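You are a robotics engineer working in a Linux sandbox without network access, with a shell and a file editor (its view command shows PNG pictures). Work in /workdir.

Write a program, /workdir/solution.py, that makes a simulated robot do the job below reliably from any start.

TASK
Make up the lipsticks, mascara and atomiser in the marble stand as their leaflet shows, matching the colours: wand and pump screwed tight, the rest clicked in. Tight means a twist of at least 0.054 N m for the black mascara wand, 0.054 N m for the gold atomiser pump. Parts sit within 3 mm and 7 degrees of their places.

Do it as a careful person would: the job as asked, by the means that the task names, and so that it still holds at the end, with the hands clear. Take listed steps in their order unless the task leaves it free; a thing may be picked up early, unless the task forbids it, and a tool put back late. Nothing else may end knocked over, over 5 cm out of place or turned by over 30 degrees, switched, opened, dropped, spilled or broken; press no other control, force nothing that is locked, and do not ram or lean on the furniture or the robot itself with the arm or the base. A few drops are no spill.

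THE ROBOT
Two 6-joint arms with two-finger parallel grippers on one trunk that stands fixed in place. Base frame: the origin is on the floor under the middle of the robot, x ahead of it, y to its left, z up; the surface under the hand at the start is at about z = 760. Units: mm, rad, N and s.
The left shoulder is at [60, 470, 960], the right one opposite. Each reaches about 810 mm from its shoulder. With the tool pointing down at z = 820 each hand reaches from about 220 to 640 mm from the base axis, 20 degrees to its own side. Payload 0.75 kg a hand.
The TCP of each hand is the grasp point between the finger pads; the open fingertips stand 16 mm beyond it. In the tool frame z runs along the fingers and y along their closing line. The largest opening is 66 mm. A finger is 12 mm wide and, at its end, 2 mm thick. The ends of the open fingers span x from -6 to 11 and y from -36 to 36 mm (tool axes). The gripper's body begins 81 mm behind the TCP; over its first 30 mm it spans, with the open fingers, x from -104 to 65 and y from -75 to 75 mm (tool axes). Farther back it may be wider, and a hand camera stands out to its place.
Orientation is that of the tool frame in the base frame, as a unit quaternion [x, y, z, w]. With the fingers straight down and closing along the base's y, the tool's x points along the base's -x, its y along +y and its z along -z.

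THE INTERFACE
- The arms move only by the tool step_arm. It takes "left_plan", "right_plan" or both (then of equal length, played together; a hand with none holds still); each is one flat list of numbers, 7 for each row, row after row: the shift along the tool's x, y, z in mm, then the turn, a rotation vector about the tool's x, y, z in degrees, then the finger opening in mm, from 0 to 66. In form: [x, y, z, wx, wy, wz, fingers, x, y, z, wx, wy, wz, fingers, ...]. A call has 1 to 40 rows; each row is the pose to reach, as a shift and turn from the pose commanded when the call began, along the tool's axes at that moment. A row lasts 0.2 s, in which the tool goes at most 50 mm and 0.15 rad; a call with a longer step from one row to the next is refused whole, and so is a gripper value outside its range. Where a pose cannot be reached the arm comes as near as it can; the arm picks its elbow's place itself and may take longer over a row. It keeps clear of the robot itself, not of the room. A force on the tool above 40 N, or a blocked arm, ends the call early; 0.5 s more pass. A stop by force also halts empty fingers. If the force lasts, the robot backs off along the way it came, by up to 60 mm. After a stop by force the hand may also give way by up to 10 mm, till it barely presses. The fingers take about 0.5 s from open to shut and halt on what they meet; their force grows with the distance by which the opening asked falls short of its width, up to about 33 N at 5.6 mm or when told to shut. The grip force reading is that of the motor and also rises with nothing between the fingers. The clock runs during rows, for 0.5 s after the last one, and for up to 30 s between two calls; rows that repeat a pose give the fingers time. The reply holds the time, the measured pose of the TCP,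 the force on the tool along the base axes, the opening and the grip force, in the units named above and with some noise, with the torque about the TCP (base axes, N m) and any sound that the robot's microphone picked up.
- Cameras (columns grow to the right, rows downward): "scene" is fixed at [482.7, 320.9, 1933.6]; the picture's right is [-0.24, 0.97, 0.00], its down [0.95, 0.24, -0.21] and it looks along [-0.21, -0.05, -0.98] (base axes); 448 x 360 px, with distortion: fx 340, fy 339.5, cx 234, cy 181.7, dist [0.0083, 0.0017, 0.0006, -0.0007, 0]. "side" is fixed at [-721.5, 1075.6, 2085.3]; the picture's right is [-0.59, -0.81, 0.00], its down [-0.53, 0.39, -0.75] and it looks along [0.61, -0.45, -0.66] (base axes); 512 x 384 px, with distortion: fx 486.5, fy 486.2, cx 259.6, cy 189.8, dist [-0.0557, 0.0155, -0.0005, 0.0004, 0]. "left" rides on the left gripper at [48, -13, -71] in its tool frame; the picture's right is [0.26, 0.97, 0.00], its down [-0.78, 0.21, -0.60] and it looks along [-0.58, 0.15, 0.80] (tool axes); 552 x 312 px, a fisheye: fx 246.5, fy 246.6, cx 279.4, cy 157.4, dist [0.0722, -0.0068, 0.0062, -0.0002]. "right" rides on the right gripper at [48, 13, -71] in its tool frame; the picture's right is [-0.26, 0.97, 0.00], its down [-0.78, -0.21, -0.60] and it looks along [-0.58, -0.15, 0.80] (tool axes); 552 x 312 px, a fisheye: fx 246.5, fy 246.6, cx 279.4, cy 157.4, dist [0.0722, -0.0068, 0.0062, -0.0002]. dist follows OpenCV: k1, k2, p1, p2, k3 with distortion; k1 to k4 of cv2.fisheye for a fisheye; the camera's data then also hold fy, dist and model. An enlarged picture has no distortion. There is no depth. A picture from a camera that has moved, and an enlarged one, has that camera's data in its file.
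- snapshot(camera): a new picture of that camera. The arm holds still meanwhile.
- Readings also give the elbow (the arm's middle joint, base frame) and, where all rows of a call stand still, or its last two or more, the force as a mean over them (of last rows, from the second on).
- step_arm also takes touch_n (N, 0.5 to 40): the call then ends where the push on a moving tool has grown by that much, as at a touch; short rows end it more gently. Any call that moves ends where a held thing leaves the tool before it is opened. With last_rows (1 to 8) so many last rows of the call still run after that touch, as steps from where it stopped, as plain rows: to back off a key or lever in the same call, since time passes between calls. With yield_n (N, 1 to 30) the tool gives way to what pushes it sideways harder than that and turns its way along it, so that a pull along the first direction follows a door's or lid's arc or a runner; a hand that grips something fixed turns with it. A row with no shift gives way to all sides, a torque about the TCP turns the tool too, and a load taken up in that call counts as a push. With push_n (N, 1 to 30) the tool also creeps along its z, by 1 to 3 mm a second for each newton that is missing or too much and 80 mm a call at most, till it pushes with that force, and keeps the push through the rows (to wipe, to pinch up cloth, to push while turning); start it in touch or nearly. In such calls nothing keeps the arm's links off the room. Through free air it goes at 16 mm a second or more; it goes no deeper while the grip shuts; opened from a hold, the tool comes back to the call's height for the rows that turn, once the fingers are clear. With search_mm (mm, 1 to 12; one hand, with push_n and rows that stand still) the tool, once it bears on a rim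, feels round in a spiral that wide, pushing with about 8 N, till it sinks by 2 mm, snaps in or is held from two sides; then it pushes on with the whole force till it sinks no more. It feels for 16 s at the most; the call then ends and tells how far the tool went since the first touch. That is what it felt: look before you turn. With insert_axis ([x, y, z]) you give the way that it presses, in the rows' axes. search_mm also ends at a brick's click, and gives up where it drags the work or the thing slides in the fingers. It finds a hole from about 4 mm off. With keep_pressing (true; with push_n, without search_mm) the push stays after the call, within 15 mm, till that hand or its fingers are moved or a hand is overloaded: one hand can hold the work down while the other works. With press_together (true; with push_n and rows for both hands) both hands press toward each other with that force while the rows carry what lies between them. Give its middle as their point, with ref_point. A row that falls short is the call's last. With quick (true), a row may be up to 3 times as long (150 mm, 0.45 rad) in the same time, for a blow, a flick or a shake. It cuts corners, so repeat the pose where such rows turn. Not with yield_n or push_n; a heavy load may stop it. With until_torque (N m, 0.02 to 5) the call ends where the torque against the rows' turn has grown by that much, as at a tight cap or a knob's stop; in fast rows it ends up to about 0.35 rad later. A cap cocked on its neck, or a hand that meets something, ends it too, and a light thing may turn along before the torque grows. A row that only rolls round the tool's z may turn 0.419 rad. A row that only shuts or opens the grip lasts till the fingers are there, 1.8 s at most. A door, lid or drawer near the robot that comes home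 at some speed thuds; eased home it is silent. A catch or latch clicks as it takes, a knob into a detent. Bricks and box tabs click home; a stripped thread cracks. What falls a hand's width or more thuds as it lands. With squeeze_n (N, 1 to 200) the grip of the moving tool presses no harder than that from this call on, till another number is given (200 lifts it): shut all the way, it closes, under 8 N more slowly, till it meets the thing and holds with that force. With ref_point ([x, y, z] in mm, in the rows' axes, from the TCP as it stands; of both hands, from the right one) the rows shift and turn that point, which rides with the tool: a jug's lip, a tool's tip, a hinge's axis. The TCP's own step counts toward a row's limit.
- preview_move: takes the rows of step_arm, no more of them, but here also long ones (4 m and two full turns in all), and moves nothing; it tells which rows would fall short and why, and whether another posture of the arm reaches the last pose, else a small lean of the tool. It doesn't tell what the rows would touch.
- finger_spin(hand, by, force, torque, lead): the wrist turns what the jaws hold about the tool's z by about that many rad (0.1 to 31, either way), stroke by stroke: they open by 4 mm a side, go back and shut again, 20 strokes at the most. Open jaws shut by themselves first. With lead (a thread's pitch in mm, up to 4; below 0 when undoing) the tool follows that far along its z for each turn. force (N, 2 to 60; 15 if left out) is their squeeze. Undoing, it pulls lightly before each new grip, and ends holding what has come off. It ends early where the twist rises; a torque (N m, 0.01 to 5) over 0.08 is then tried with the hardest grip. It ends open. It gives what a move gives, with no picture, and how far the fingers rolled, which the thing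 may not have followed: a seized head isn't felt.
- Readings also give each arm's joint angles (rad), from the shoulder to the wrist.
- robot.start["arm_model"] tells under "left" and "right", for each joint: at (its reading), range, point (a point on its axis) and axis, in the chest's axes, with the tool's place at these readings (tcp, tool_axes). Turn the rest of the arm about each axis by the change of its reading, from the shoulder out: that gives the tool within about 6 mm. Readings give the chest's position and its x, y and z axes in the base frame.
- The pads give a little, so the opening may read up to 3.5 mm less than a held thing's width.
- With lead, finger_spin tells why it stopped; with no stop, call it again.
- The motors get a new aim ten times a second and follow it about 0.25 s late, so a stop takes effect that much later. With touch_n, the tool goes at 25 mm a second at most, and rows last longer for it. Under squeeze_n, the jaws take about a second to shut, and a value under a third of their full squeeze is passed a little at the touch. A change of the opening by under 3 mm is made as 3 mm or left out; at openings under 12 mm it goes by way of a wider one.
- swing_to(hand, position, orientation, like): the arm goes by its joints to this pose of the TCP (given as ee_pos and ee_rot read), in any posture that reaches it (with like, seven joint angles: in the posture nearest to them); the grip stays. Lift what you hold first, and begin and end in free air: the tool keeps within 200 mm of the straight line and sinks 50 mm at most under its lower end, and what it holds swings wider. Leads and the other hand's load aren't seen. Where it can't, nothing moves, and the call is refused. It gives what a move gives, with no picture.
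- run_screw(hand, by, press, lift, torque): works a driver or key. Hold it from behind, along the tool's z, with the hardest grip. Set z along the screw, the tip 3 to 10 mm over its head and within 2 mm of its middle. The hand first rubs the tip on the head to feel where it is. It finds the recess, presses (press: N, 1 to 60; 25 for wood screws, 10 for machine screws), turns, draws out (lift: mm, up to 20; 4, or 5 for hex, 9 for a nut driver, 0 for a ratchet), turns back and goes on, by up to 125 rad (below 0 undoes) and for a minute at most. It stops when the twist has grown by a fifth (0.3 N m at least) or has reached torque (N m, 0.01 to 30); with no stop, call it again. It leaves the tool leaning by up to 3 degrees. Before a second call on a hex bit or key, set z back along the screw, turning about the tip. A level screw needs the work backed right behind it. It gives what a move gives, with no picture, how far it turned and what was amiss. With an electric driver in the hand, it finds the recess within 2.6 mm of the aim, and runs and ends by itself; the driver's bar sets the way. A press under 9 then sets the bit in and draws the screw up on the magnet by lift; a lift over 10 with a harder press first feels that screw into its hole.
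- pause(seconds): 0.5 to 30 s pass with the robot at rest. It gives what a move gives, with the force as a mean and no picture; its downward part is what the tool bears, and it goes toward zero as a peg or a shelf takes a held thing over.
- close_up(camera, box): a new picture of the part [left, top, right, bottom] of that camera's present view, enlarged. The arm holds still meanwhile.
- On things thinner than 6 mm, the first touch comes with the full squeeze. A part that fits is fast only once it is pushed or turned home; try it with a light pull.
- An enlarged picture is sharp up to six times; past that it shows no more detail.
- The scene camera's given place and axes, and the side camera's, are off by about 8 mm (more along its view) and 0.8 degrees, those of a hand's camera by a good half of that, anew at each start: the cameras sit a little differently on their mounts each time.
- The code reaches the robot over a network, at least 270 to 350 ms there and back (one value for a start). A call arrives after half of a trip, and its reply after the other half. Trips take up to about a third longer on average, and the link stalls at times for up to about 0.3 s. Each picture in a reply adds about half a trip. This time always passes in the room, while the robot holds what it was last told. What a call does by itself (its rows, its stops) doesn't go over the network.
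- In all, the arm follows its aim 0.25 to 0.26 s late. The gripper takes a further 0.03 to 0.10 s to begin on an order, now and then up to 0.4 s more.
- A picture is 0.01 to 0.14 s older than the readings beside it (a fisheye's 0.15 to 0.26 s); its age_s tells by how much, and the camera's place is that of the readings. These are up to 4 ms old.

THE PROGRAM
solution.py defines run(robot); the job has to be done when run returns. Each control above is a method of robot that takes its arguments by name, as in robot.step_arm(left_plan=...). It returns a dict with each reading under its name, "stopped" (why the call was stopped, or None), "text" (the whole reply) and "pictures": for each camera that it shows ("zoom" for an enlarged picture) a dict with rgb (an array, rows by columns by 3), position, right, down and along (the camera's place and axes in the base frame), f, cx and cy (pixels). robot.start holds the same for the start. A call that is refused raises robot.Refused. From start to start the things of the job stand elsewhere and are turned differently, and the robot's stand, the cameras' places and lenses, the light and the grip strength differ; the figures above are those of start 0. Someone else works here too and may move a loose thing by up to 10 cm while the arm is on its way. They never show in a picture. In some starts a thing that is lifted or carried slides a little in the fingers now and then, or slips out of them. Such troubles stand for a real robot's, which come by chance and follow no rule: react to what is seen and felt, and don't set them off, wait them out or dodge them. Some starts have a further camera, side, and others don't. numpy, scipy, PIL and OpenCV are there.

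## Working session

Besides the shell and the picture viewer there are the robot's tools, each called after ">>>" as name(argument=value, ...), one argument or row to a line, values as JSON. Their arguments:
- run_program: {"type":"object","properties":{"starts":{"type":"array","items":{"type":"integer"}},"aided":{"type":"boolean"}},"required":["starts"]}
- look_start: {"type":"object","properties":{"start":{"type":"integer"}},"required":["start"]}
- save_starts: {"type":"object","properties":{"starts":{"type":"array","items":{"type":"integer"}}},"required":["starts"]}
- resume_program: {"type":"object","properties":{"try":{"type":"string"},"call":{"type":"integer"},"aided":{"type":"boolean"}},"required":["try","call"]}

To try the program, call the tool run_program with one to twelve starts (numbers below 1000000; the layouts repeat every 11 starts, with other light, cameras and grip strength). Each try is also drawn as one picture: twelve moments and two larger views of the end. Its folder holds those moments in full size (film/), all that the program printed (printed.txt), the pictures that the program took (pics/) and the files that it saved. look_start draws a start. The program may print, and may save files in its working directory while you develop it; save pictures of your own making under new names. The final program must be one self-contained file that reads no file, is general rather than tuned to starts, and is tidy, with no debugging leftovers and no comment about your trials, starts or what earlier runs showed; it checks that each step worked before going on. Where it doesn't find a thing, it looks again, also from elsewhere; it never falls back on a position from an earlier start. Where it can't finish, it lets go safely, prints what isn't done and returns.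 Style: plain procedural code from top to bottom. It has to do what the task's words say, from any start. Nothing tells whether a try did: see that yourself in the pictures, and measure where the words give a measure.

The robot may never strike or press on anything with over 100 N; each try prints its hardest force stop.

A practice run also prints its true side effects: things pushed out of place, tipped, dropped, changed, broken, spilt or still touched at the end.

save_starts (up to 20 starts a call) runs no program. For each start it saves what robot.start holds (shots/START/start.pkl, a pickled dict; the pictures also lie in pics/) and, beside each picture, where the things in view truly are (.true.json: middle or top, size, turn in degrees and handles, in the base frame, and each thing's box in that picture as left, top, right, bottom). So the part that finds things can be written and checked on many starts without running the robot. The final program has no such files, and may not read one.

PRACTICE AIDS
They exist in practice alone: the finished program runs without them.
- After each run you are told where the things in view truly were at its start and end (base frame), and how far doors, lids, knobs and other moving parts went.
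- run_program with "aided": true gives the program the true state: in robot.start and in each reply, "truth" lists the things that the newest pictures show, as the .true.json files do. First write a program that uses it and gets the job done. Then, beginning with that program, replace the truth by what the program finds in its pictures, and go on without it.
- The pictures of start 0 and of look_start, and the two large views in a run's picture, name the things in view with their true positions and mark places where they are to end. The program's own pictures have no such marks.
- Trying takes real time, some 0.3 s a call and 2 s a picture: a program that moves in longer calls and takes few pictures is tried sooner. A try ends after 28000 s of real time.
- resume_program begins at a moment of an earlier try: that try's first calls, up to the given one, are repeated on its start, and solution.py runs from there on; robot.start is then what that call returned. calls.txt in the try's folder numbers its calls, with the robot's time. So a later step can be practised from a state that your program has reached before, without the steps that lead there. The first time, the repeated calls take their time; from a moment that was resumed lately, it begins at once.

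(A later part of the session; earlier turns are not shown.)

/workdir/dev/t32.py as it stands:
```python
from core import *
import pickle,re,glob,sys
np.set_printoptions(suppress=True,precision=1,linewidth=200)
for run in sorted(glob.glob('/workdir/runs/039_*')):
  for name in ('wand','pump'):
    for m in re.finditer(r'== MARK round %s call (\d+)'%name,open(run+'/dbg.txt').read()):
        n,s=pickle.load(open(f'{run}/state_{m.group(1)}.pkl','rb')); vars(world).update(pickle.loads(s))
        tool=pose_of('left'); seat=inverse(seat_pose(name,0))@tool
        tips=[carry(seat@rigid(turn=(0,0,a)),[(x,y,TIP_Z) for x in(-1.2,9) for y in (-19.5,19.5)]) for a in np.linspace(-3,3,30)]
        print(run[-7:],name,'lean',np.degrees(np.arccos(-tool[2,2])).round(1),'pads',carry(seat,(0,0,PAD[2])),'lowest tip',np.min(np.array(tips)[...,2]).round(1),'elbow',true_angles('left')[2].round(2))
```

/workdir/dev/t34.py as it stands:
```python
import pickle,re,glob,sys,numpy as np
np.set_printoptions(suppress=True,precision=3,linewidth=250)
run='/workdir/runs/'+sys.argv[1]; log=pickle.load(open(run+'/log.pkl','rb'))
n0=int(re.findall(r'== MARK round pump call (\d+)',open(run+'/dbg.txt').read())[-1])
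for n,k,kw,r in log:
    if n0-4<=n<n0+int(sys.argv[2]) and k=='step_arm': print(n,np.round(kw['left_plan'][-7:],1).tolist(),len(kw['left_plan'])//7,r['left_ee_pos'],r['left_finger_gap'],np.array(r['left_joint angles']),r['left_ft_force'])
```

```bash
cd /workdir/dev; python t34.py 037_start52 26; echo; python t34.py 039_start74 40; python t32.py 2>&1 | grep pump
```

```text
813 [-0.3, 0.1, -3.2, 0.0, -1.0, 0.0, 34.8] 2 [517.8, 92.9, 884.5] 35.0 [ 0.698  0.997  0.     0.539 -0.03   1.56   0.002] [8.9, -8.4, 1.1]
815 [5.6, -1.6, 53.7, 0.0, 1.5, 0.2, 34.8] 8 [517.9, 92.7, 843.2] 35.0 [ 0.698  1.016  0.     0.637 -0.028  1.449  0.003] [1.0, -0.9, 1.8]
816 [-3.4, -1.9, -10.3, 0.1, -1.1, 0.3, 34.8] 3 [518.4, 92.2, 844.9] 35.0 [ 0.698  1.021  0.     0.623 -0.028  1.459  0.003] [-5.9, 4.9, -2.0]
817 [0.0, 0.0, 0.0, 0.0, 0.0, 11.5, 34.8] 1 [518.6, 91.6, 841.7] 35.0 [ 0.698  1.018  0.     0.637 -0.026  1.442 -0.19 ] [9.7, -8.4, -0.2]
818 [0.0, 0.0, 0.0, 0.0, 0.0, 11.5, 34.8] 1 [518.5, 92.3, 841.7] 35.0 [ 0.698  1.018  0.     0.641 -0.028  1.442 -0.387] [7.1, -7.0, -0.9]
819 [0.0, 0.0, 0.0, 0.0, 0.0, 11.5, 34.8] 1 [518.0, 92.5, 841.9] 35.0 [ 0.698  1.018  0.     0.637 -0.026  1.445 -0.59 ] [0.3, -1.7, -0.1]
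820 [0.0, 0.0, 0.0, 0.0, 0.0, 11.5, 34.8] 1 [518.4, 92.8, 841.4] 35.0 [ 0.698  1.018  0.     0.642 -0.03   1.44  -0.787] [7.8, -6.4, 1.6]
821 [0.0, 0.0, 0.0, 0.0, 0.0, 11.5, 34.8] 1 [517.4, 91.7, 841.2] 35.0 [ 0.7    1.014  0.     0.648 -0.028  1.438 -0.986] [2.4, -2.8, -0.9]
822 [0.0, 0.0, 0.0, 0.0, 0.0, 11.5, 34.8] 1 [517.2, 92.4, 842.3] 35.0 [ 0.7    1.016  0.     0.642 -0.03   1.445 -1.192] [-4.8, 4.4, -1.0]
823 [0.0, 0.0, 0.0, 0.0, 0.0, -148.5, 34.8] 11 [516.4, 92.5, 840.7] 35.0 [ 0.7    1.014  0.     0.648 -0.026  1.443  1.386] [-5.2, 3.3, -2.2]
824 [0.0, 0.0, 0.0, 0.0, 0.0, 0.0, 0.0] 1 [517.2, 92.0, 841.5] 19.6 [ 0.7    1.012  0.     0.648 -0.026  1.438  1.395] [-1.0, 0.9, -0.5]
825 [0.0, 0.0, 0.0, 0.0, 0.0, 32.1, 0.0] 3 [517.9, 92.0, 846.0] 19.4 [ 0.7    1.014  0.     0.63  -0.028  1.456  0.838] [-9.0, 9.3, -1.2]
826 [0.0, 0.0, 0.0, 0.0, 0.0, 32.1, 0.0] 3 [517.5, 92.3, 843.2] 19.4 [ 0.7    1.014  0.     0.641 -0.026  1.445  0.283] [-5.4, 2.5, -1.3]
827 [0.0, 0.0, 0.0, 0.0, 0.0, 32.1, 0.0] 3 [517.5, 91.9, 842.9] 19.2 [ 0.7    1.012  0.     0.644 -0.026  1.442 -0.276] [4.4, -4.0, -1.4]
828 [0.0, 0.0, 0.0, 0.0, 0.0, 32.1, 0.0] 3 [516.7, 92.4, 842.6] 19.0 [ 0.7    1.014  0.     0.642 -0.026  1.447 -0.834] [-8.4, 6.4, -1.8]
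829 [0.0, 0.0, 0.0, 0.0, 0.0, 32.1, 0.0] 3 [516.5, 92.6, 842.8] 18.8 [ 0.7    1.014  0.     0.642 -0.026  1.449 -1.396] [-4.2, 2.1, -0.8]
830 [0.0, 0.0, 0.0, 0.0, 0.0, 0.0, 30.8] 1 [516.6, 92.9, 841.9] 31.0 [ 0.7    1.012  0.     0.649 -0.026  1.443 -1.403] [6.9, -6.7, 0.8]
831 [0.0, 0.0, 0.0, 0.0, 0.0, -160.6, 30.8] 12 [517.7, 92.5, 843.2] 31.0 [ 0.7    1.014  0.     0.642 -0.028  1.445  1.388] [-6.1, 6.2, -1.8]
832 [0.0, 0.0, 0.0, 0.0, 0.0, 0.0, 0.0] 1 [518.6, 91.9, 845.1] 20.5 [ 0.698  1.012  0.     0.637 -0.028  1.445  1.389] [1.0, -1.8, 0.1]
833 [0.0, 0.0, 0.0, 0.0, 0.0, 32.1, 0.0] 3 [518.2, 92.4, 844.9] 20.5 [ 0.698  1.014  0.     0.637 -0.028  1.449  0.843] [-3.3, 1.4, -0.1]
834 [0.0, 0.0, 0.0, 0.0, 0.0, 32.1, 0.0] 3 [518.3, 92.4, 844.0] 20.3 [ 0.698  1.009  0.     0.648 -0.028  1.44   0.281] [-0.6, -0.6, 1.6]
835 [0.0, 0.0, 0.0, 0.0, 0.0, 32.1, 0.0] 3 [517.9, 91.7, 845.4] 20.3 [ 0.7    1.011  0.     0.642 -0.026  1.445 -0.274] [-1.6, 0.7, -0.5]
836 [0.0, 0.0, 0.0, 0.0, 0.0, 32.1, 0.0] 3 [516.8, 90.7, 845.1] 20.1 [ 0.702  1.011  0.     0.642 -0.024  1.445 -0.838] [-8.4, 6.1, 0.7]
837 [0.0, 0.0, 0.0, 0.0, 0.0, 32.1, 0.0] 3 [516.3, 91.0, 847.1] 20.3 [ 0.702  1.011  0.     0.635 -0.024  1.456 -1.396] [1.6, -2.9, 2.1]
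838 [0.0, 0.0, 0.0, 0.0, 0.0, 0.0, 30.8] 1 [518.4, 90.2, 847.3] 31.4 [ 0.702  1.011  0.     0.635 -0.03   1.445 -1.398] [-1.6, 1.3, 1.0]
839 [0.0, 0.0, 0.0, 0.0, 0.0, -160.3, 30.8] 12 [517.9, 90.5, 845.0] 31.4 [ 0.702  1.011  0.     0.644 -0.028  1.438  1.386] [2.0, -3.1, -0.5]
840 [0.0, 0.0, 0.0, 0.0, 0.0, 0.0, 0.0] 1 [517.6, 90.9, 844.8] 19.6 [ 0.702  1.009  0.     0.646 -0.028  1.438  1.391] [9.3, -8.4, 3.5]
841 [0.0, 0.0, 0.0, 0.0, 0.0, 32.1, 0.0] 3 [516.9, 92.3, 845.2] 19.4 [ 0.7    1.011  0.     0.642 -0.028  1.449  0.84 ] [-8.9, 7.7, -0.2]

864 [-1.1, -0.7, -7.4, 0.0, -0.6, 0.1, 35.0] 6 [517.7, 92.4, 883.1] 34.9 [ 0.7    0.998  0.     0.539 -0.033  1.559  0.01 ] [9.8, -6.5, 0.1]
865 [6.5, -1.7, 54.4, 0.0, 1.6, 0.3, 35.0] 8 [516.5, 92.8, 840.6] 34.9 [ 0.702  1.009  0.     0.66  -0.033  1.433  0.01 ] [1.2, -1.2, 5.4]
866 [-0.9, 0.9, -3.7, -0.0, -0.2, -0.1, 35.0] 6 [516.9, 92.7, 843.2] 34.9 [ 0.702  1.011  0.     0.648 -0.031  1.445  0.01 ] [1.1, -1.2, 3.1]
867 [-0.5, 0.9, -1.1, -0.0, -0.3, -0.1, 35.0] 6 [518.0, 93.9, 844.1] 34.9 [ 0.698  1.002  0.     0.663 -0.03   1.431  0.01 ] [0.0, -0.2, 2.5]
868 [-3.2, 2.2, -9.8, 0.1, -1.1, -0.3, 35.0] 3 [517.9, 93.8, 844.3] 34.9 [ 0.698  1.004  0.     0.66  -0.03   1.435  0.01 ] [-7.1, 5.8, -2.0]
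869 [0.0, 0.0, 0.0, 0.0, 0.0, 11.5, 35.0] 1 [518.1, 93.7, 844.5] 34.9 [ 0.698  1.002  0.     0.658 -0.03   1.435 -0.182] [-0.7, 1.4, -1.0]
870 [0.0, 0.0, 0.0, 0.0, 0.0, 11.5, 35.0] 1 [518.9, 92.7, 846.8] 34.9 [ 0.698  1.002  0.     0.653 -0.028  1.436 -0.384] [4.0, -2.7, 0.0]
871 [0.0, 0.0, 0.0, 0.0, 0.0, 11.5, 35.0] 1 [519.5, 92.8, 846.8] 34.9 [ 0.698  1.004  0.     0.651 -0.031  1.435 -0.578] [1.1, -0.8, -0.5]
872 [0.0, 0.0, 0.0, 0.0, 0.0, 11.5, 35.0] 1 [519.5, 92.8, 846.8] 34.9 [ 0.698  1.004  0.     0.651 -0.031  1.435 -0.775] [1.8, -1.0, 1.4]
873 [0.0, 0.0, 0.0, 0.0, 0.0, 11.5, 35.0] 1 [519.2, 92.9, 846.7] 34.9 [ 0.698  1.002  0.     0.653 -0.031  1.436 -0.977] [3.4, -3.4, 0.4]
874 [0.0, 0.0, 0.0, 0.0, 0.0, 11.5, 35.0] 1 [519.2, 92.8, 846.7] 34.9 [ 0.698  1.002  0.     0.653 -0.031  1.435 -1.176] [3.8, -3.6, 1.1]
875 [0.0, 0.0, 0.0, 0.0, 0.0, -147.6, 35.0] 11 [518.7, 92.8, 845.4] 34.9 [ 0.698  1.002  0.     0.656 -0.03   1.431  1.379] [-1.1, 2.1, -0.2]
876 [0.0, 0.0, 0.0, 0.0, 0.0, 0.0, 0.0] 1 [518.2, 93.0, 845.5] 19.8 [ 0.698  1.002  0.     0.658 -0.03   1.433  1.384] [5.6, -4.8, 0.6]
877 [0.0, 0.0, 0.0, 0.0, 0.0, 32.1, 0.0] 3 [519.0, 92.9, 844.9] 19.4 [ 0.698  1.     0.     0.663 -0.031  1.424  0.836] [10.4, -7.8, 1.9]
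878 [0.0, 0.0, 0.0, 0.0, 0.0, 32.1, 0.0] 3 [518.3, 92.3, 845.8] 19.3 [ 0.698  1.     0.     0.66  -0.026  1.429  0.276] [6.4, -5.3, 0.4]
879 [0.0, 0.0, 0.0, 0.0, 0.0, 32.1, 0.0] 3 [517.4, 91.9, 844.9] 19.0 [ 0.7    1.     0.     0.663 -0.03   1.428 -0.281] [9.6, -8.5, 2.7]
880 [0.0, 0.0, 0.0, 0.0, 0.0, 32.1, 0.0] 3 [515.9, 91.1, 845.1] 19.0 [ 0.703  1.     0.     0.661 -0.03   1.433 -0.846] [0.4, -1.6, 0.3]
881 [0.0, 0.0, 0.0, 0.0, 0.0, 32.1, 0.0] 3 [515.7, 91.1, 844.6] 19.0 [ 0.703  0.998  0.     0.667 -0.03   1.428 -1.405] [7.3, -6.8, 1.9]
882 [0.0, 0.0, 0.0, 0.0, 0.0, 0.0, 31.0] 1 [515.9, 91.0, 843.9] 31.0 [ 0.703  0.998  0.     0.67  -0.028  1.422 -1.408] [7.8, -6.5, 0.8]
883 [0.0, 0.0, 0.0, 0.0, 0.0, -160.9, 31.0] 12 [516.0, 90.8, 845.5] 31.0 [ 0.703  1.     0.     0.661 -0.028  1.431  1.386] [-5.9, 5.3, -2.0]
884 [0.0, 0.0, 0.0, 0.0, 0.0, 0.0, 0.0] 1 [516.0, 90.8, 845.6] 19.9 [ 0.703  0.998  0.     0.663 -0.028  1.431  1.395] [-0.2, -1.6, -0.1]
885 [0.0, 0.0, 0.0, 0.0, 0.0, 32.1, 0.0] 3 [515.7, 92.1, 846.6] 19.4 [ 0.703  1.     0.     0.656 -0.03   1.442  0.846] [-7.0, 5.4, 0.7]
886 [0.0, 0.0, 0.0, 0.0, 0.0, 32.1, 0.0] 3 [517.0, 92.1, 846.6] 19.4 [ 0.702  0.998  0.     0.66  -0.031  1.435  0.279] [3.4, -4.0, 2.2]
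887 [0.0, 0.0, 0.0, 0.0, 0.0, 32.1, 0.0] 3 [516.6, 92.5, 847.9] 19.2 [ 0.7    1.     0.     0.654 -0.03   1.443 -0.274] [4.1, -3.1, 3.8]
888 [0.0, 0.0, 0.0, 0.0, 0.0, 32.1, 0.0] 3 [517.3, 93.1, 848.5] 19.0 [ 0.698  1.     0.     0.651 -0.028  1.447 -0.836] [-12.5, 9.8, -1.1]
889 [0.0, 0.0, 0.0, 0.0, 0.0, 32.1, 0.0] 3 [519.0, 93.5, 846.9] 19.0 [ 0.698  0.998  0.     0.66  -0.033  1.431 -1.396] [-7.1, 7.0, -1.8]
890 [0.0, 0.0, 0.0, 0.0, 0.0, 0.0, 31.0] 1 [519.2, 93.5, 846.4] 31.0 [ 0.698  0.997  0.     0.663 -0.033  1.428 -1.398] [6.9, -6.3, 0.8]
891 [0.0, 0.0, 0.0, 0.0, 0.0, -160.3, 31.0] 12 [519.1, 92.8, 849.0] 31.0 [ 0.698  1.     0.     0.651 -0.03   1.438  1.382] [-8.5, 7.9, -0.3]
892 [0.0, 0.0, 0.0, 0.0, 0.0, 0.0, 0.0] 1 [519.4, 92.3, 850.3] 20.2 [ 0.698  1.     0.     0.646 -0.028  1.442  1.388] [2.2, -1.2, 3.1]
893 [0.0, 0.0, 0.0, 0.0, 0.0, 32.1, 0.0] 3 [519.3, 91.8, 850.1] 20.2 [ 0.698  0.995  0.     0.656 -0.028  1.431  0.841] [1.8, -1.9, 4.5]
894 [0.0, 0.0, 0.0, 0.0, 0.0, 32.1, 0.0] 3 [517.9, 91.3, 850.5] 20.0 [ 0.7    0.997  0.     0.649 -0.028  1.44   0.279] [-4.4, 3.5, 0.9]
895 [0.0, 0.0, 0.0, 0.0, 0.0, 32.1, 0.0] 3 [517.0, 90.6, 849.8] 20.0 [ 0.702  0.997  0.     0.651 -0.028  1.442 -0.281] [-12.2, 8.8, -0.8]
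896 [0.0, 0.0, 0.0, 0.0, 0.0, 32.1, 0.0] 3 [515.7, 89.4, 849.6] 20.0 [ 0.703  0.997  0.     0.653 -0.026  1.44  -0.836] [-1.0, -1.1, 1.8]
897 [0.0, 0.0, 0.0, 0.0, 0.0, 32.1, 0.0] 3 [515.0, 89.9, 849.3] 20.0 [ 0.703  0.997  0.     0.653 -0.026  1.443 -1.4  ] [-1.3, 0.3, 3.5]
898 [0.0, 0.0, 0.0, 0.0, 0.0, 0.0, 31.0] 1 [515.9, 89.7, 849.1] 31.0 [ 0.703  0.997  0.     0.654 -0.026  1.438 -1.401] [6.9, -5.6, 0.4]
899 [0.0, 0.0, 0.0, 0.0, 0.0, -160.5, 31.0] 12 [516.3, 89.9, 848.7] 31.0 [ 0.703  0.997  0.     0.656 -0.028  1.436  1.381] [-4.1, 3.9, -0.4]
900 [0.0, 0.0, 0.0, 0.0, 0.0, 0.0, 0.0] 1 [516.5, 90.1, 848.6] 19.9 [ 0.703  0.993  0.     0.663 -0.028  1.431  1.388] [6.8, -6.7, 5.0]
901 [0.0, 0.0, 0.0, 0.0, 0.0, 32.1, 0.0] 3 [515.7, 90.8, 849.3] 19.8 [ 0.703  0.995  0.     0.658 -0.03   1.44   0.843] [-12.7, 9.4, -0.3]
902 [0.0, 0.0, 0.0, 0.0, 0.0, 32.1, 0.0] 3 [515.9, 91.1, 849.4] 19.7 [ 0.703  0.995  0.     0.658 -0.03   1.44   0.286] [-4.8, 3.3, 0.7]
903 [0.0, 0.0, 0.0, 0.0, 0.0, 32.1, 0.0] 3 [517.5, 93.2, 849.0] 19.4 [ 0.698  0.997  0.     0.656 -0.03   1.442 -0.281] [-0.6, 0.3, 3.1]
904 [0.0, 0.0, 0.0, 0.0, 0.0, 5.7, 0.0] 1 [517.8, 93.4, 848.9] 19.3 [ 0.698  0.997  0.     0.658 -0.031  1.44  -0.379] [2.8, -1.0, 3.1]
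905 [0.0, 0.0, 0.0, 0.0, 0.0, 32.1, 0.0] 3 [517.6, 93.1, 848.7] 19.3 [ 0.698  0.997  0.     0.656 -0.028  1.442 -0.937] [-1.5, 1.1, 1.6]
906 [0.0, 0.0, 0.0, 0.0, 0.0, 32.1, 0.0] 3 [519.0, 93.5, 848.5] 19.3 [ 0.698  1.     0.     0.653 -0.033  1.438 -1.499] [-6.8, 6.0, 0.1]
907 [0.0, 0.0, 0.0, 0.0, 0.0, 0.0, 31.0] 1 [519.8, 93.2, 847.5] 31.3 [ 0.698  1.     0.     0.656 -0.033  1.431 -1.503] [6.1, -5.8, 0.2]
start66 pump lean 0.1 pads [ 0.5 -0.6 62.7] lowest tip 56.6 elbow 1.2
start67 pump lean 0.1 pads [-0.4  0.3 60.5] lowest tip 54.3 elbow 0.91
start68 pump lean 0.1 pads [-0.   0.2 65. ] lowest tip 58.9 elbow 0.98
start69 pump lean 0.3 pads [-0.  -0.7 62.2] lowest tip 56.0 elbow 1.01
start70 pump lean 0.5 pads [ 0.5 -0.5 63.9] lowest tip 57.6 elbow 0.87
start71 pump lean 0.2 pads [-0.1 -0.4 62.8] lowest tip 56.7 elbow 1.03
start72 pump lean 0.4 pads [-0.4 -0.9 61.4] lowest tip 55.3 elbow 1.05
start73 pump lean 0.3 pads [-1.   0.1 64.9] lowest tip 58.7 elbow 1.02
start74 pump lean 4.0 pads [ 0.3  0.4 63. ] lowest tip 55.5 elbow 0.66
start75 pump lean 0.1 pads [ 0.4  1.4 62.3] lowest tip 56.1 elbow 1.35
start76 pump lean 0.3 pads [ 0.9  0.1 62.7] lowest tip 56.5 elbow 1.14
start77 pump lean 0.3 pads [-1.3  0.  61.6] lowest tip 55.5 elbow 1.21
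```

>>> run_program(
  starts=[2112,2113,2114,2115,2116,2117,2118,2119,2120,2121,2122,2131],
)

```text
start 2112: the program ran to its end; ended at 1374 s after 843 calls; force stops 0; side effects: none; picture: runs/042_start2112/film.png
truly, at the start (base frame, mm): marble stand middle [481.0, 190.0, 777.0], turned -119.0 degrees; red lipstick case middle [383.0, -138.0, 784.0], turned -71.0 degrees; purple lipstick case middle [455.0, 9.0, 784.0], turned -71.0 degrees; black mascara barrel middle [474.0, -45.0, 795.0], turned -71.0 degrees; teal atomiser flask middle [456.0, -174.0, 796.0], turned -71.0 degrees; red lipstick refill middle [419.0, -64.0, 795.0], turned -71.0 degrees; purple lipstick refill middle [364.0, -83.0, 795.0], turned -71.0 degrees; red lipstick cover middle [345.0, -28.0, 786.0], turned -71.0 degrees; purple lipstick cover middle [400.0, -9.0, 786.0], turned -71.0 degrees; white mascara neck middle [401.0, -193.0, 775.0], turned -71.0 degrees; black mascara wand middle [492.0, -100.0, 825.0], turned -71.0 degrees; gold atomiser pump middle [511.0, -155.0, 820.0], turned -71.0 degrees; teal atomiser cover middle [438.0, -119.0, 776.0], turned -71.0 degrees; refill block middle [430.0, -91.0, 794.0], turned -71.0 degrees; eye pencil middle [719.0, 82.0, 835.0], turned -89.0 degrees; slim lipstick cap middle [736.0, 157.0, 828.0], turned 170.0 degrees
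truly, at the end (base frame, mm): marble stand middle [482.0, 190.0, 777.0], turned -119.0 degrees; red lipstick case middle [525.0, 269.0, 791.0], turned -29.0 degrees; purple lipstick case middle [496.0, 217.0, 791.0], turned -29.0 degrees; black mascara barrel middle [467.0, 164.0, 802.0], turned -32.0 degrees; teal atomiser flask middle [439.0, 111.0, 803.0], turned -29.0 degrees; red lipstick refill middle [525.0, 269.0, 818.0], turned -31.0 degrees; purple lipstick refill middle [496.0, 217.0, 818.0], turned -29.0 degrees; red lipstick cover middle [525.0, 269.0, 832.0], turned -30.0 degrees; purple lipstick cover middle [496.0, 217.0, 832.0], turned -33.0 degrees; black mascara wand middle [467.0, 164.0, 829.0], turned -87.0 degrees; gold atomiser pump middle [439.0, 111.0, 817.0], turned -86.0 degrees; teal atomiser cover middle [439.0, 111.0, 850.0], turned -29.0 degrees; refill block middle [429.0, -93.0, 794.0], turned -70.0 degrees; lipstick cap middle [738.0, 206.0, 806.0], turned 174.0 degrees; lipstick cap middle [737.0, 181.0, 816.0], turned 172.0 degrees; slim lipstick cap middle [736.0, 157.0, 828.0], turned 170.0 degrees
Trouble: the left hand has come down on something
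All parts are in their places.

start 2113: the program ran to its end; ended at 1603 s after 956 calls; force stops 0; side effects: none; picture: runs/042_start2113/film.png
truly, at the start (base frame, mm): marble stand middle [422.0, 167.0, 777.0], turned -68.0 degrees; red lipstick case middle [354.0, -137.0, 784.0], turned -82.0 degrees; purple lipstick case middle [452.0, -5.0, 784.0], turned -82.0 degrees; black mascara barrel middle [460.0, -63.0, 795.0], turned -82.0 degrees; teal atomiser flask middle [419.0, -186.0, 796.0], turned -82.0 degrees; red lipstick refill middle [403.0, -71.0, 795.0], turned -82.0 degrees; purple lipstick refill middle [345.0, -79.0, 795.0], turned -82.0 degrees; red lipstick cover middle [337.0, -22.0, 786.0], turned -82.0 degrees; purple lipstick cover middle [395.0, -14.0, 786.0], turned -82.0 degrees; white mascara neck middle [362.0, -194.0, 775.0], turned -82.0 degrees; black mascara wand middle [468.0, -120.0, 825.0], turned -82.0 degrees; gold atomiser pump middle [477.0, -178.0, 820.0], turned -82.0 degrees; teal atomiser cover middle [411.0, -128.0, 776.0], turned -82.0 degrees; refill block middle [409.0, -100.0, 794.0], turned -82.0 degrees; eye pencil middle [719.0, 82.0, 835.0], turned -89.0 degrees; slim lipstick cap middle [736.0, 157.0, 828.0], turned 170.0 degrees
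truly, at the end (base frame, mm): marble stand middle [422.0, 167.0, 777.0], turned -68.0 degrees; red lipstick case middle [388.0, 250.0, 791.0], turned 23.0 degrees; purple lipstick case middle [410.0, 195.0, 791.0], turned 22.0 degrees; black mascara barrel middle [433.0, 139.0, 802.0], turned 19.0 degrees; teal atomiser flask middle [455.0, 83.0, 803.0], turned 21.0 degrees; red lipstick refill middle [388.0, 250.0, 818.0], turned -10.0 degrees; purple lipstick refill middle [410.0, 195.0, 818.0], turned -12.0 degrees; red lipstick cover middle [388.0, 250.0, 832.0], turned -5.0 degrees; purple lipstick cover middle [410.0, 195.0, 832.0], turned -2.0 degrees; white mascara neck middle [433.0, 139.0, 834.0], turned 50.0 degrees; black mascara wand middle [433.0, 139.0, 829.0], turned -100.0 degrees; gold atomiser pump middle [455.0, 83.0, 817.0], turned -93.0 degrees; teal atomiser cover middle [455.0, 83.0, 850.0], turned -7.0 degrees; refill block middle [409.0, -101.0, 794.0], turned -81.0 degrees; make-up set leaflet middle [515.0, 574.0, 893.0], turned -91.0 degrees; lipstick cap middle [738.0, 206.0, 806.0], turned 174.0 degrees
All parts are in their places.

start 2114: the program ran to its end; ended at 1388 s after 842 calls; force stops 0; side effects: none; picture: runs/042_start2114/film.png
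truly, at the start (base frame, mm): marble stand middle [462.0, 220.0, 777.0], turned -71.0 degrees; red lipstick case middle [368.0, -98.0, 784.0], turned -101.0 degrees; purple lipstick case middle [504.0, -7.0, 784.0], turned -101.0 degrees; black mascara barrel middle [493.0, -64.0, 795.0], turned -101.0 degrees; teal atomiser flask middle [413.0, -166.0, 796.0], turned -101.0 degrees; red lipstick refill middle [436.0, -53.0, 795.0], turned -101.0 degrees; purple lipstick refill middle [379.0, -41.0, 795.0], turned -101.0 degrees; red lipstick cover middle [390.0, 16.0, 786.0], turned -101.0 degrees; purple lipstick cover middle [447.0, 4.0, 786.0], turned -101.0 degrees; white mascara neck middle [357.0, -155.0, 775.0], turned -101.0 degrees; black mascara wand middle [482.0, -121.0, 825.0], turned -101.0 degrees; gold atomiser pump middle [470.0, -178.0, 820.0], turned -101.0 degrees; teal atomiser cover middle [425.0, -110.0, 776.0], turned -101.0 degrees; refill block middle [432.0, -81.0, 794.0], turned -101.0 degrees; eye pencil middle [719.0, 82.0, 835.0], turned -89.0 degrees; slim lipstick cap middle [736.0, 157.0, 828.0], turned 170.0 degrees
truly, at the end (base frame, mm): marble stand middle [462.0, 220.0, 777.0], turned -71.0 degrees; red lipstick case middle [433.0, 305.0, 791.0], turned 19.0 degrees; purple lipstick case middle [453.0, 248.0, 791.0], turned -71.0 degrees; black mascara barrel middle [471.0, 191.0, 802.0], turned 16.0 degrees; teal atomiser flask middle [491.0, 134.0, 803.0], turned 18.0 degrees; red lipstick refill middle [433.0, 305.0, 818.0], turned -14.0 degrees; purple lipstick refill middle [453.0, 248.0, 818.0], turned -12.0 degrees; red lipstick cover middle [433.0, 305.0, 832.0], turned -5.0 degrees; purple lipstick cover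 middle [453.0, 248.0, 832.0], turned -45.0 degrees; white mascara neck middle [471.0, 191.0, 834.0], turned -9.0 degrees; black mascara wand middle [471.0, 191.0, 829.0], turned -88.0 degrees; gold atomiser pump middle [491.0, 134.0, 817.0], turned -122.0 degrees; teal atomiser cover middle [491.0, 134.0, 850.0], turned -8.0 degrees; refill block middle [429.0, -83.0, 794.0], turned -101.0 degrees; make-up set leaflet middle [465.0, 659.0, 893.0], turned -100.0 degrees; lipstick cap middle [738.0, 206.0, 806.0], turned 174.0 degrees
All parts are in their places.

start 2115: the program ran to its end; ended at 1475 s after 853 calls; force stops 0; side effects: none; picture: runs/042_start2115/film.png
truly, at the start (base frame, mm): marble stand middle [465.0, 187.0, 777.0], turned -93.0 degrees; red lipstick case middle [366.0, -104.0, 784.0], turned -104.0 degrees; purple lipstick case middle [507.0, -20.0, 784.0], turned -104.0 degrees; black mascara barrel middle [492.0, -77.0, 795.0], turned -104.0 degrees; teal atomiser flask middle [408.0, -175.0, 796.0], turned -104.0 degrees; red lipstick refill middle [436.0, -62.0, 795.0], turned -104.0 degrees; purple lipstick refill middle [380.0, -48.0, 795.0], turned -104.0 degrees; red lipstick cover middle [394.0, 8.0, 786.0], turned -104.0 degrees; purple lipstick cover middle [451.0, -6.0, 786.0], turned -104.0 degrees; white mascara neck middle [351.0, -160.0, 775.0], turned -104.0 degrees; black mascara wand middle [478.0, -133.0, 825.0], turned -104.0 degrees; gold atomiser pump middle [464.0, -189.0, 820.0], turned -104.0 degrees; teal atomiser cover middle [422.0, -119.0, 776.0], turned -104.0 degrees; refill block middle [431.0, -91.0, 794.0], turned -104.0 degrees
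truly, at the end (base frame, mm): marble stand middle [465.0, 187.0, 777.0], turned -93.0 degrees; red lipstick case middle [469.0, 277.0, 791.0], turned -3.0 degrees; purple lipstick case middle [466.0, 218.0, 791.0], turned -93.0 degrees; black mascara barrel middle [464.0, 157.0, 802.0], turned -5.0 degrees; teal atomiser flask middle [461.0, 97.0, 803.0], turned -3.0 degrees; red lipstick refill middle [469.0, 277.0, 818.0], turned -33.0 degrees; purple lipstick refill middle [466.0, 218.0, 818.0], turned -34.0 degrees; red lipstick cover middle [469.0, 277.0, 832.0], turned -31.0 degrees; purple lipstick cover middle [466.0, 218.0, 832.0], turned -67.0 degrees; white mascara neck middle [464.0, 157.0, 834.0], turned -30.0 degrees; black mascara wand middle [464.0, 157.0, 829.0], turned -103.0 degrees; gold atomiser pump middle [461.0, 97.0, 817.0], turned -121.0 degrees; teal atomiser cover middle [461.0, 97.0, 850.0], turned -29.0 degrees; refill block middle [430.0, -93.0, 794.0], turned -104.0 degrees; make-up set leaflet middle [502.0, 612.0, 893.0], turned -82.0 degrees; lipstick cap middle [738.0, 206.0, 806.0], turned 174.0 degrees
All parts are in their places.

start 2116: the program ran to its end; ended at 1427 s after 879 calls; force stops 0; side effects: none; picture: runs/042_start2116/film.png
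truly, at the start (base frame, mm): marble stand middle [458.0, 171.0, 777.0], turned -83.0 degrees; red lipstick case middle [317.0, -118.0, 784.0], turned -94.0 degrees; purple lipstick case middle [441.0, -11.0, 784.0], turned -94.0 degrees; black mascara barrel middle [437.0, -68.0, 795.0], turned -94.0 degrees; teal atomiser flask middle [371.0, -180.0, 796.0], turned -94.0 degrees; red lipstick refill middle [379.0, -64.0, 795.0], turned -94.0 degrees; purple lipstick refill middle [321.0, -60.0, 795.0], turned -94.0 degrees; red lipstick cover middle [325.0, -3.0, 786.0], turned -94.0 degrees; purple lipstick cover middle [383.0, -7.0, 786.0], turned -94.0 degrees; white mascara neck middle [313.0, -176.0, 775.0], turned -94.0 degrees; black mascara wand middle [433.0, -126.0, 825.0], turned -94.0 degrees; gold atomiser pump middle [429.0, -184.0, 820.0], turned -94.0 degrees; teal atomiser cover middle [375.0, -122.0, 776.0], turned -94.0 degrees; refill block middle [379.0, -93.0, 794.0], turned -94.0 degrees; eye pencil middle [719.0, 82.0, 835.0], turned -89.0 degrees; slim lipstick cap middle [736.0, 157.0, 828.0], turned 170.0 degrees
truly, at the end (base frame, mm): marble stand middle [458.0, 171.0, 777.0], turned -83.0 degrees; red lipstick case middle [447.0, 261.0, 791.0], turned 7.0 degrees; purple lipstick case middle [454.0, 201.0, 791.0], turned -83.0 degrees; black mascara barrel middle [462.0, 141.0, 802.0], turned 4.0 degrees; teal atomiser flask middle [469.0, 82.0, 803.0], turned 7.0 degrees; red lipstick refill middle [447.0, 261.0, 818.0], turned -22.0 degrees; purple lipstick refill middle [454.0, 201.0, 818.0], turned -27.0 degrees; red lipstick cover middle [447.0, 261.0, 832.0], turned -18.0 degrees; purple lipstick cover middle [454.0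, 201.0, 832.0], turned -17.0 degrees; white mascara neck middle [462.0, 141.0, 834.0], turned 3.0 degrees; black mascara wand middle [462.0, 141.0, 829.0], turned -94.0 degrees; gold atomiser pump middle [469.0, 82.0, 817.0], turned -104.0 degrees; teal atomiser cover middle [469.0, 82.0, 850.0], turned -23.0 degrees; refill block middle [378.0, -95.0, 794.0], turned -94.0 degrees; make-up set leaflet middle [476.0, 565.0, 893.0], turned -77.0 degrees; lipstick cap middle [738.0, 206.0, 806.0], turned 174.0 degrees
Trouble: the purple case is not where it was
All parts are in their places.

start 2117: the program ran to its end; ended at 1538 s after 922 calls; force stops 0; side effects: none; picture: runs/042_start2117/film.png
truly, at the start (base frame, mm): marble stand middle [474.0, 163.0, 777.0], turned -112.0 degrees; red lipstick case middle [361.0, -145.0, 784.0], turned -78.0 degrees; purple lipstick case middle [450.0, -7.0, 784.0], turned -78.0 degrees; black mascara barrel middle [463.0, -63.0, 795.0], turned -78.0 degrees; teal atomiser flask middle [430.0, -189.0, 796.0], turned -78.0 degrees; red lipstick refill middle [406.0, -76.0, 795.0], turned -78.0 degrees; purple lipstick refill middle [349.0, -88.0, 795.0], turned -78.0 degrees; red lipstick cover middle [337.0, -31.0, 786.0], turned -78.0 degrees; purple lipstick cover middle [394.0, -19.0, 786.0], turned -78.0 degrees; white mascara neck middle [374.0, -201.0, 775.0], turned -78.0 degrees; black mascara wand middle [475.0, -120.0, 825.0], turned -78.0 degrees; gold atomiser pump middle [487.0, -177.0, 820.0], turned -78.0 degrees; teal atomiser cover middle [418.0, -132.0, 776.0], turned -78.0 degrees; refill block middle [414.0, -104.0, 794.0], turned -78.0 degrees; eye pencil middle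 [719.0, 82.0, 835.0], turned -89.0 degrees
truly, at the end (base frame, mm): marble stand middle [474.0, 163.0, 777.0], turned -112.0 degrees; red lipstick case middle [508.0, 246.0, 791.0], turned -22.0 degrees; purple lipstick case middle [485.0, 190.0, 791.0], turned -23.0 degrees; black mascara barrel middle [463.0, 135.0, 802.0], turned -25.0 degrees; teal atomiser flask middle [440.0, 80.0, 803.0], turned -22.0 degrees; red lipstick refill middle [508.0, 246.0, 818.0], turned -55.0 degrees; purple lipstick refill middle [485.0, 190.0, 818.0], turned -54.0 degrees; red lipstick cover middle [508.0, 246.0, 832.0], turned -50.0 degrees; purple lipstick cover middle [485.0, 190.0, 832.0], turned -46.0 degrees; white mascara neck middle [463.0, 135.0, 834.0], turned -25.0 degrees; black mascara wand middle [463.0, 135.0, 829.0], turned -102.0 degrees; gold atomiser pump middle [440.0, 80.0, 817.0], turned -87.0 degrees; teal atomiser cover middle [440.0, 80.0, 850.0], turned -50.0 degrees; refill block middle [411.0, -106.0, 794.0], turned -77.0 degrees; make-up set leaflet middle [528.0, 571.0, 893.0], turned -85.0 degrees; lipstick cap middle [738.0, 206.0, 806.0], turned 174.0 degrees
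All parts are in their places.

start 2118: the program ran to its end; ended at 1371 s after 824 calls; force stops 0; side effects: none; picture: runs/042_start2118/film.png
truly, at the start (base frame, mm): marble stand middle [485.0, 178.0, 777.0], turned -108.0 degrees; red lipstick case middle [342.0, -108.0, 784.0], turned -104.0 degrees; purple lipstick case middle [483.0, -23.0, 784.0], turned -104.0 degrees; black mascara barrel middle [469.0, -79.0, 795.0], turned -104.0 degrees; teal atomiser flask middle [385.0, -178.0, 796.0], turned -104.0 degrees; red lipstick refill middle [413.0, -65.0, 795.0], turned -104.0 degrees; purple lipstick refill middle [356.0, -52.0, 795.0], turned -104.0 degrees; red lipstick cover middle [370.0, 5.0, 786.0], turned -104.0 degrees; purple lipstick cover middle [426.0, -9.0, 786.0], turned -104.0 degrees; white mascara neck middle [329.0, -164.0, 775.0], turned -104.0 degrees; black mascara wand middle [455.0, -136.0, 825.0], turned -104.0 degrees; gold atomiser pump middle [441.0, -192.0, 820.0], turned -104.0 degrees; teal atomiser cover middle [399.0, -122.0, 776.0], turned -104.0 degrees; refill block middle [408.0, -94.0, 794.0], turned -104.0 degrees; eye pencil middle [719.0, 82.0, 835.0], turned -89.0 degrees; slim lipstick cap middle [736.0, 157.0, 828.0], turned 170.0 degrees
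truly, at the end (base frame, mm): marble stand middle [485.0, 178.0, 777.0], turned -108.0 degrees; red lipstick case middle [513.0, 263.0, 791.0], turned -18.0 degrees; purple lipstick case middle [495.0, 207.0, 791.0], turned -108.0 degrees; black mascara barrel middle [476.0, 150.0, 802.0], turned -21.0 degrees; teal atomiser flask middle [457.0, 92.0, 803.0], turned -18.0 degrees; red lipstick refill middle [513.0, 263.0, 818.0], turned -48.0 degrees; purple lipstick refill middle [495.0, 207.0, 818.0], turned -48.0 degrees; red lipstick cover middle [513.0, 263.0, 832.0], turned -44.0 degrees; purple lipstick cover middle [495.0, 207.0, 832.0], turned -45.0 degrees; white mascara neck middle [476.0, 150.0, 834.0], turned -48.0 degrees; black mascara wand middle [476.0, 150.0, 829.0], turned -117.0 degrees; gold atomiser pump middle [457.0, 92.0, 817.0], turned -123.0 degrees; teal atomiser cover middle [457.0, 92.0, 850.0], turned -46.0 degrees; refill block middle [406.0, -95.0, 794.0], turned -104.0 degrees; lipstick cap middle [738.0, 206.0, 806.0], turned 174.0 degrees; lipstick cap middle [737.0, 181.0, 816.0], turned 172.0 degrees
All parts are in their places.

start 2119: the program ran to its end; ended at 1524 s after 903 calls; force stops 0; side effects: none; picture: runs/042_start2119/film.png
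truly, at the start (base frame, mm): marble stand middle [475.0, 176.0, 777.0], turned -105.0 degrees; red lipstick case middle [326.0, -118.0, 784.0], turned -85.0 degrees; purple lipstick case middle [430.0, 9.0, 784.0], turned -85.0 degrees; black mascara barrel middle [436.0, -49.0, 795.0], turned -85.0 degrees; teal atomiser flask middle [389.0, -170.0, 796.0], turned -85.0 degrees; red lipstick refill middle [378.0, -55.0, 795.0], turned -85.0 degrees; purple lipstick refill middle [320.0, -60.0, 795.0], turned -85.0 degrees; red lipstick cover middle [315.0, -2.0, 786.0], turned -85.0 degrees; purple lipstick cover middle [372.0, 3.0, 786.0], turned -85.0 degrees; white mascara neck middle [331.0, -176.0, 775.0], turned -85.0 degrees; black mascara wand middle [441.0, -107.0, 825.0], turned -85.0 degrees; gold atomiser pump middle [447.0, -165.0, 820.0], turned -85.0 degrees; teal atomiser cover middle [383.0, -112.0, 776.0], turned -85.0 degrees; refill block middle [383.0, -83.0, 794.0], turned -85.0 degrees
truly, at the end (base frame, mm): marble stand middle [475.0, 176.0, 777.0], turned -105.0 degrees; red lipstick case middle [498.0, 263.0, 791.0], turned -14.0 degrees; purple lipstick case middle [483.0, 205.0, 791.0], turned -105.0 degrees; black mascara barrel middle [467.0, 147.0, 802.0], turned -18.0 degrees; teal atomiser flask middle [452.0, 89.0, 803.0], turned 164.0 degrees; red lipstick refill middle [498.0, 263.0, 818.0], turned -44.0 degrees; purple lipstick refill middle [483.0, 205.0, 818.0], turned -45.0 degrees; red lipstick cover middle [498.0, 263.0, 832.0], turned -45.0 degrees; purple lipstick cover middle [483.0, 205.0, 832.0], turned -47.0 degrees; white mascara neck middle [467.0, 147.0, 834.0], turned -18.0 degrees; black mascara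 wand middle [467.0, 147.0, 829.0], turned -100.0 degrees; gold atomiser pump middle [452.0, 89.0, 817.0], turned -100.0 degrees; teal atomiser cover middle [452.0, 89.0, 850.0], turned -43.0 degrees; refill block middle [381.0, -85.0, 794.0], turned -84.0 degrees; make-up set leaflet middle [453.0, 598.0, 893.0], turned -107.0 degrees; lipstick cap middle [738.0, 206.0, 806.0], turned 174.0 degrees
Trouble: stopped in row 4 (left hand): the held thing left the tool; the commanded pose is now the measured one
All parts are in their places.

start 2120: the program ran to its end; ended at 1386 s after 849 calls; force stops 0; side effects: none; picture: runs/042_start2120/film.png
truly, at the start (base frame, mm): marble stand middle [482.0, 173.0, 777.0], turned -66.0 degrees; red lipstick case middle [347.0, -117.0, 784.0], turned -87.0 degrees; purple lipstick case middle [456.0, 5.0, 784.0], turned -87.0 degrees; black mascara barrel middle [460.0, -52.0, 795.0], turned -87.0 degrees; teal atomiser flask middle [408.0, -172.0, 796.0], turned -87.0 degrees; red lipstick refill middle [402.0, -56.0, 795.0], turned -87.0 degrees; purple lipstick refill middle [344.0, -59.0, 795.0], turned -87.0 degrees; red lipstick cover middle [340.0, -1.0, 786.0], turned -87.0 degrees; purple lipstick cover middle [398.0, 2.0, 786.0], turned -87.0 degrees; white mascara neck middle [350.0, -175.0, 775.0], turned -87.0 degrees; black mascara wand middle [463.0, -110.0, 825.0], turned -87.0 degrees; gold atomiser pump middle [466.0, -168.0, 820.0], turned -87.0 degrees; teal atomiser cover middle [405.0, -114.0, 776.0], turned -87.0 degrees; refill block middle [405.0, -85.0, 794.0], turned -87.0 degrees; eye pencil middle [719.0, 82.0, 835.0], turned -89.0 degrees; slim lipstick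 cap middle [736.0, 157.0, 828.0], turned 170.0 degrees
truly, at the end (base frame, mm): marble stand middle [482.0, 173.0, 777.0], turned -66.0 degrees; red lipstick case middle [446.0, 255.0, 791.0], turned 24.0 degrees; purple lipstick case middle [469.0, 201.0, 791.0], turned 24.0 degrees; black mascara barrel middle [494.0, 146.0, 802.0], turned 22.0 degrees; teal atomiser flask middle [518.0, 91.0, 803.0], turned -67.0 degrees; red lipstick refill middle [446.0, 255.0, 818.0], turned -6.0 degrees; purple lipstick refill middle [469.0, 201.0, 818.0], turned -6.0 degrees; red lipstick cover middle [446.0, 255.0, 832.0], turned -5.0 degrees; purple lipstick cover middle [469.0, 201.0, 832.0], turned -1.0 degrees; white mascara neck middle [494.0, 146.0, 834.0], turned 21.0 degrees; black mascara wand middle [494.0, 146.0, 829.0], turned -109.0 degrees; gold atomiser pump middle [518.0, 91.0, 817.0], turned -111.0 degrees; teal atomiser cover middle [518.0, 91.0, 850.0], turned -36.0 degrees; refill block middle [405.0, -86.0, 794.0], turned -86.0 degrees; make-up set leaflet middle [486.0, 613.0, 893.0], turned -74.0 degrees; lipstick cap middle [738.0, 206.0, 806.0], turned 174.0 degrees
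All parts are in their places.

start 2121: the program ran to its end; ended at 1516 s after 902 calls; force stops 0; side effects: none; picture: runs/042_start2121/film.png
truly, at the start (base frame, mm): marble stand middle [437.0, 180.0, 777.0], turned -117.0 degrees; red lipstick case middle [372.0, -129.0, 784.0], turned -78.0 degrees; purple lipstick case middle [461.0, 8.0, 784.0], turned -78.0 degrees; black mascara barrel middle [473.0, -48.0, 795.0], turned -78.0 degrees; teal atomiser flask middle [441.0, -174.0, 796.0], turned -78.0 degrees; red lipstick refill middle [417.0, -61.0, 795.0], turned -78.0 degrees; purple lipstick refill middle [360.0, -73.0, 795.0], turned -78.0 degrees; red lipstick cover middle [348.0, -16.0, 786.0], turned -78.0 degrees; purple lipstick cover middle [405.0, -4.0, 786.0], turned -78.0 degrees; white mascara neck middle [384.0, -186.0, 775.0], turned -78.0 degrees; black mascara wand middle [485.0, -105.0, 825.0], turned -78.0 degrees; gold atomiser pump middle [498.0, -162.0, 820.0], turned -78.0 degrees; teal atomiser cover middle [429.0, -117.0, 776.0], turned -78.0 degrees; refill block middle [425.0, -88.0, 794.0], turned -78.0 degrees; eye pencil middle [719.0, 82.0, 835.0], turned -89.0 degrees; slim lipstick cap middle [736.0, 157.0, 828.0], turned 170.0 degrees
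truly, at the end (base frame, mm): marble stand middle [437.0, 180.0, 777.0], turned -117.0 degrees; red lipstick case middle [479.0, 260.0, 791.0], turned -27.0 degrees; purple lipstick case middle [451.0, 207.0, 791.0], turned -27.0 degrees; black mascara barrel middle [424.0, 153.0, 802.0], turned -30.0 degrees; teal atomiser flask middle [396.0, 100.0, 803.0], turned -28.0 degrees; red lipstick refill middle [479.0, 260.0, 818.0], turned -57.0 degrees; purple lipstick refill middle [451.0, 207.0, 818.0], turned -60.0 degrees; red lipstick cover middle [479.0, 260.0, 832.0], turned -52.0 degrees; purple lipstick cover middle [451.0, 207.0, 832.0], turned -52.0 degrees; white mascara neck middle [424.0, 153.0, 834.0], turned 10.0 degrees; black mascara wand middle [424.0, 153.0, 829.0], turned -106.0 degrees; gold atomiser pump middle [396.0, 100.0, 817.0], turned -76.0 degrees; teal atomiser cover middle [396.0, 100.0, 850.0], turned -93.0 degrees; refill block middle [425.0, -89.0, 794.0], turned -77.0 degrees; make-up set leaflet middle [477.0, 616.0, 893.0], turned -89.0 degrees; lipstick cap middle [738.0, 206.0, 806.0], turned 174.0 degrees
Trouble: the purple case is not where it was
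All parts are in their places.

start 2122: the program ran to its end; ended at 1540 s after 950 calls; force stops 0; side effects: none; picture: runs/042_start2122/film.png
truly, at the start (base frame, mm): marble stand middle [437.0, 179.0, 777.0], turned -92.0 degrees; red lipstick case middle [350.0, -129.0, 784.0], turned -89.0 degrees; purple lipstick case middle [463.0, -10.0, 784.0], turned -89.0 degrees; black mascara barrel middle [465.0, -68.0, 795.0], turned -89.0 degrees; teal atomiser flask middle [410.0, -185.0, 796.0], turned -89.0 degrees; red lipstick refill middle [407.0, -69.0, 795.0], turned -89.0 degrees; purple lipstick refill middle [349.0, -71.0, 795.0], turned -89.0 degrees; red lipstick cover middle [347.0, -13.0, 786.0], turned -89.0 degrees; purple lipstick cover middle [405.0, -11.0, 786.0], turned -89.0 degrees; white mascara neck middle [352.0, -187.0, 775.0], turned -89.0 degrees; black mascara wand middle [466.0, -126.0, 825.0], turned -89.0 degrees; gold atomiser pump middle [468.0, -184.0, 820.0], turned -89.0 degrees; teal atomiser cover middle [408.0, -127.0, 776.0], turned -89.0 degrees; refill block middle [409.0, -98.0, 794.0], turned -89.0 degrees; eye pencil middle [719.0, 82.0, 835.0], turned -89.0 degrees; slim lipstick cap middle [736.0, 157.0, 828.0], turned 170.0 degrees
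truly, at the end (base frame, mm): marble stand middle [435.0, 180.0, 777.0], turned -93.0 degrees; red lipstick case middle [440.0, 271.0, 791.0], turned -2.0 degrees; purple lipstick case middle [437.0, 210.0, 791.0], turned -92.0 degrees; black mascara barrel middle [434.0, 150.0, 802.0], turned -6.0 degrees; teal atomiser flask middle [431.0, 91.0, 803.0], turned -3.0 degrees; red lipstick refill middle [440.0, 271.0, 818.0], turned -32.0 degrees; purple lipstick refill middle [437.0, 210.0, 818.0], turned -32.0 degrees; red lipstick cover middle [440.0, 271.0, 832.0], turned -32.0 degrees; purple lipstick cover middle [437.0, 210.0, 832.0], turned -27.0 degrees; black mascara wand middle [434.0, 150.0, 829.0], turned -88.0 degrees; gold atomiser pump middle [431.0, 91.0, 817.0], turned -96.0 degrees; teal atomiser cover middle [431.0, 91.0, 850.0], turned -32.0 degrees; refill block middle [409.0, -100.0, 794.0], turned -88.0 degrees; make-up set leaflet middle [447.0, 613.0, 893.0], turned -81.0 degrees; lipstick cap middle [738.0, 206.0, 806.0], turned 174.0 degrees; lipstick cap middle [737.0, 181.0, 816.0], turned 172.0 degrees
All parts are in their places.

start 2131: the program ran to its end; ended at 1416 s after 853 calls; force stops 0; side effects: none; picture: runs/042_start2131/film.png
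truly, at the start (base frame, mm): marble stand middle [482.0, 173.0, 777.0], turned -66.0 degrees; red lipstick case middle [347.0, -117.0, 784.0], turned -87.0 degrees; purple lipstick case middle [456.0, 5.0, 784.0], turned -87.0 degrees; black mascara barrel middle [460.0, -53.0, 795.0], turned -87.0 degrees; teal atomiser flask middle [408.0, -172.0, 796.0], turned -87.0 degrees; red lipstick refill middle [402.0, -56.0, 795.0], turned -87.0 degrees; purple lipstick refill middle [344.0, -59.0, 795.0], turned -87.0 degrees; red lipstick cover middle [340.0, -1.0, 786.0], turned -87.0 degrees; purple lipstick cover middle [398.0, 2.0, 786.0], turned -87.0 degrees; white mascara neck middle [350.0, -175.0, 775.0], turned -87.0 degrees; black mascara wand middle [463.0, -110.0, 825.0], turned -87.0 degrees; gold atomiser pump middle [466.0, -168.0, 820.0], turned -87.0 degrees; teal atomiser cover middle [405.0, -114.0, 776.0], turned -87.0 degrees; refill block middle [405.0, -85.0, 794.0], turned -87.0 degrees; eye pencil middle [719.0, 82.0, 835.0], turned -89.0 degrees; slim lipstick cap middle [736.0, 157.0, 828.0], turned 170.0 degrees
truly, at the end (base frame, mm): marble stand middle [482.0, 173.0, 777.0], turned -66.0 degrees; red lipstick case middle [445.0, 256.0, 791.0], turned 26.0 degrees; purple lipstick case middle [470.0, 201.0, 791.0], turned 24.0 degrees; black mascara barrel middle [494.0, 146.0, 802.0], turned 21.0 degrees; teal atomiser flask middle [518.0, 91.0, 803.0], turned -66.0 degrees; red lipstick refill middle [445.0, 256.0, 818.0], turned -7.0 degrees; purple lipstick refill middle [470.0, 201.0, 818.0], turned -8.0 degrees; red lipstick cover middle [445.0, 256.0, 832.0], turned -4.0 degrees; purple lipstick cover middle [470.0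, 201.0, 832.0], turned 0.0 degrees; white mascara neck middle [494.0, 146.0, 834.0], turned -18.0 degrees; black mascara wand middle [494.0, 146.0, 829.0], turned -108.0 degrees; gold atomiser pump middle [518.0, 91.0, 817.0], turned -110.0 degrees; teal atomiser cover middle [518.0, 91.0, 850.0], turned -35.0 degrees; refill block middle [405.0, -85.0, 794.0], turned -87.0 degrees; make-up set leaflet middle [486.0, 613.0, 893.0], turned -74.0 degrees; lipstick cap middle [738.0, 206.0, 806.0], turned 174.0 degrees
Trouble: the red cover is not where it was
All parts are in their places.
```

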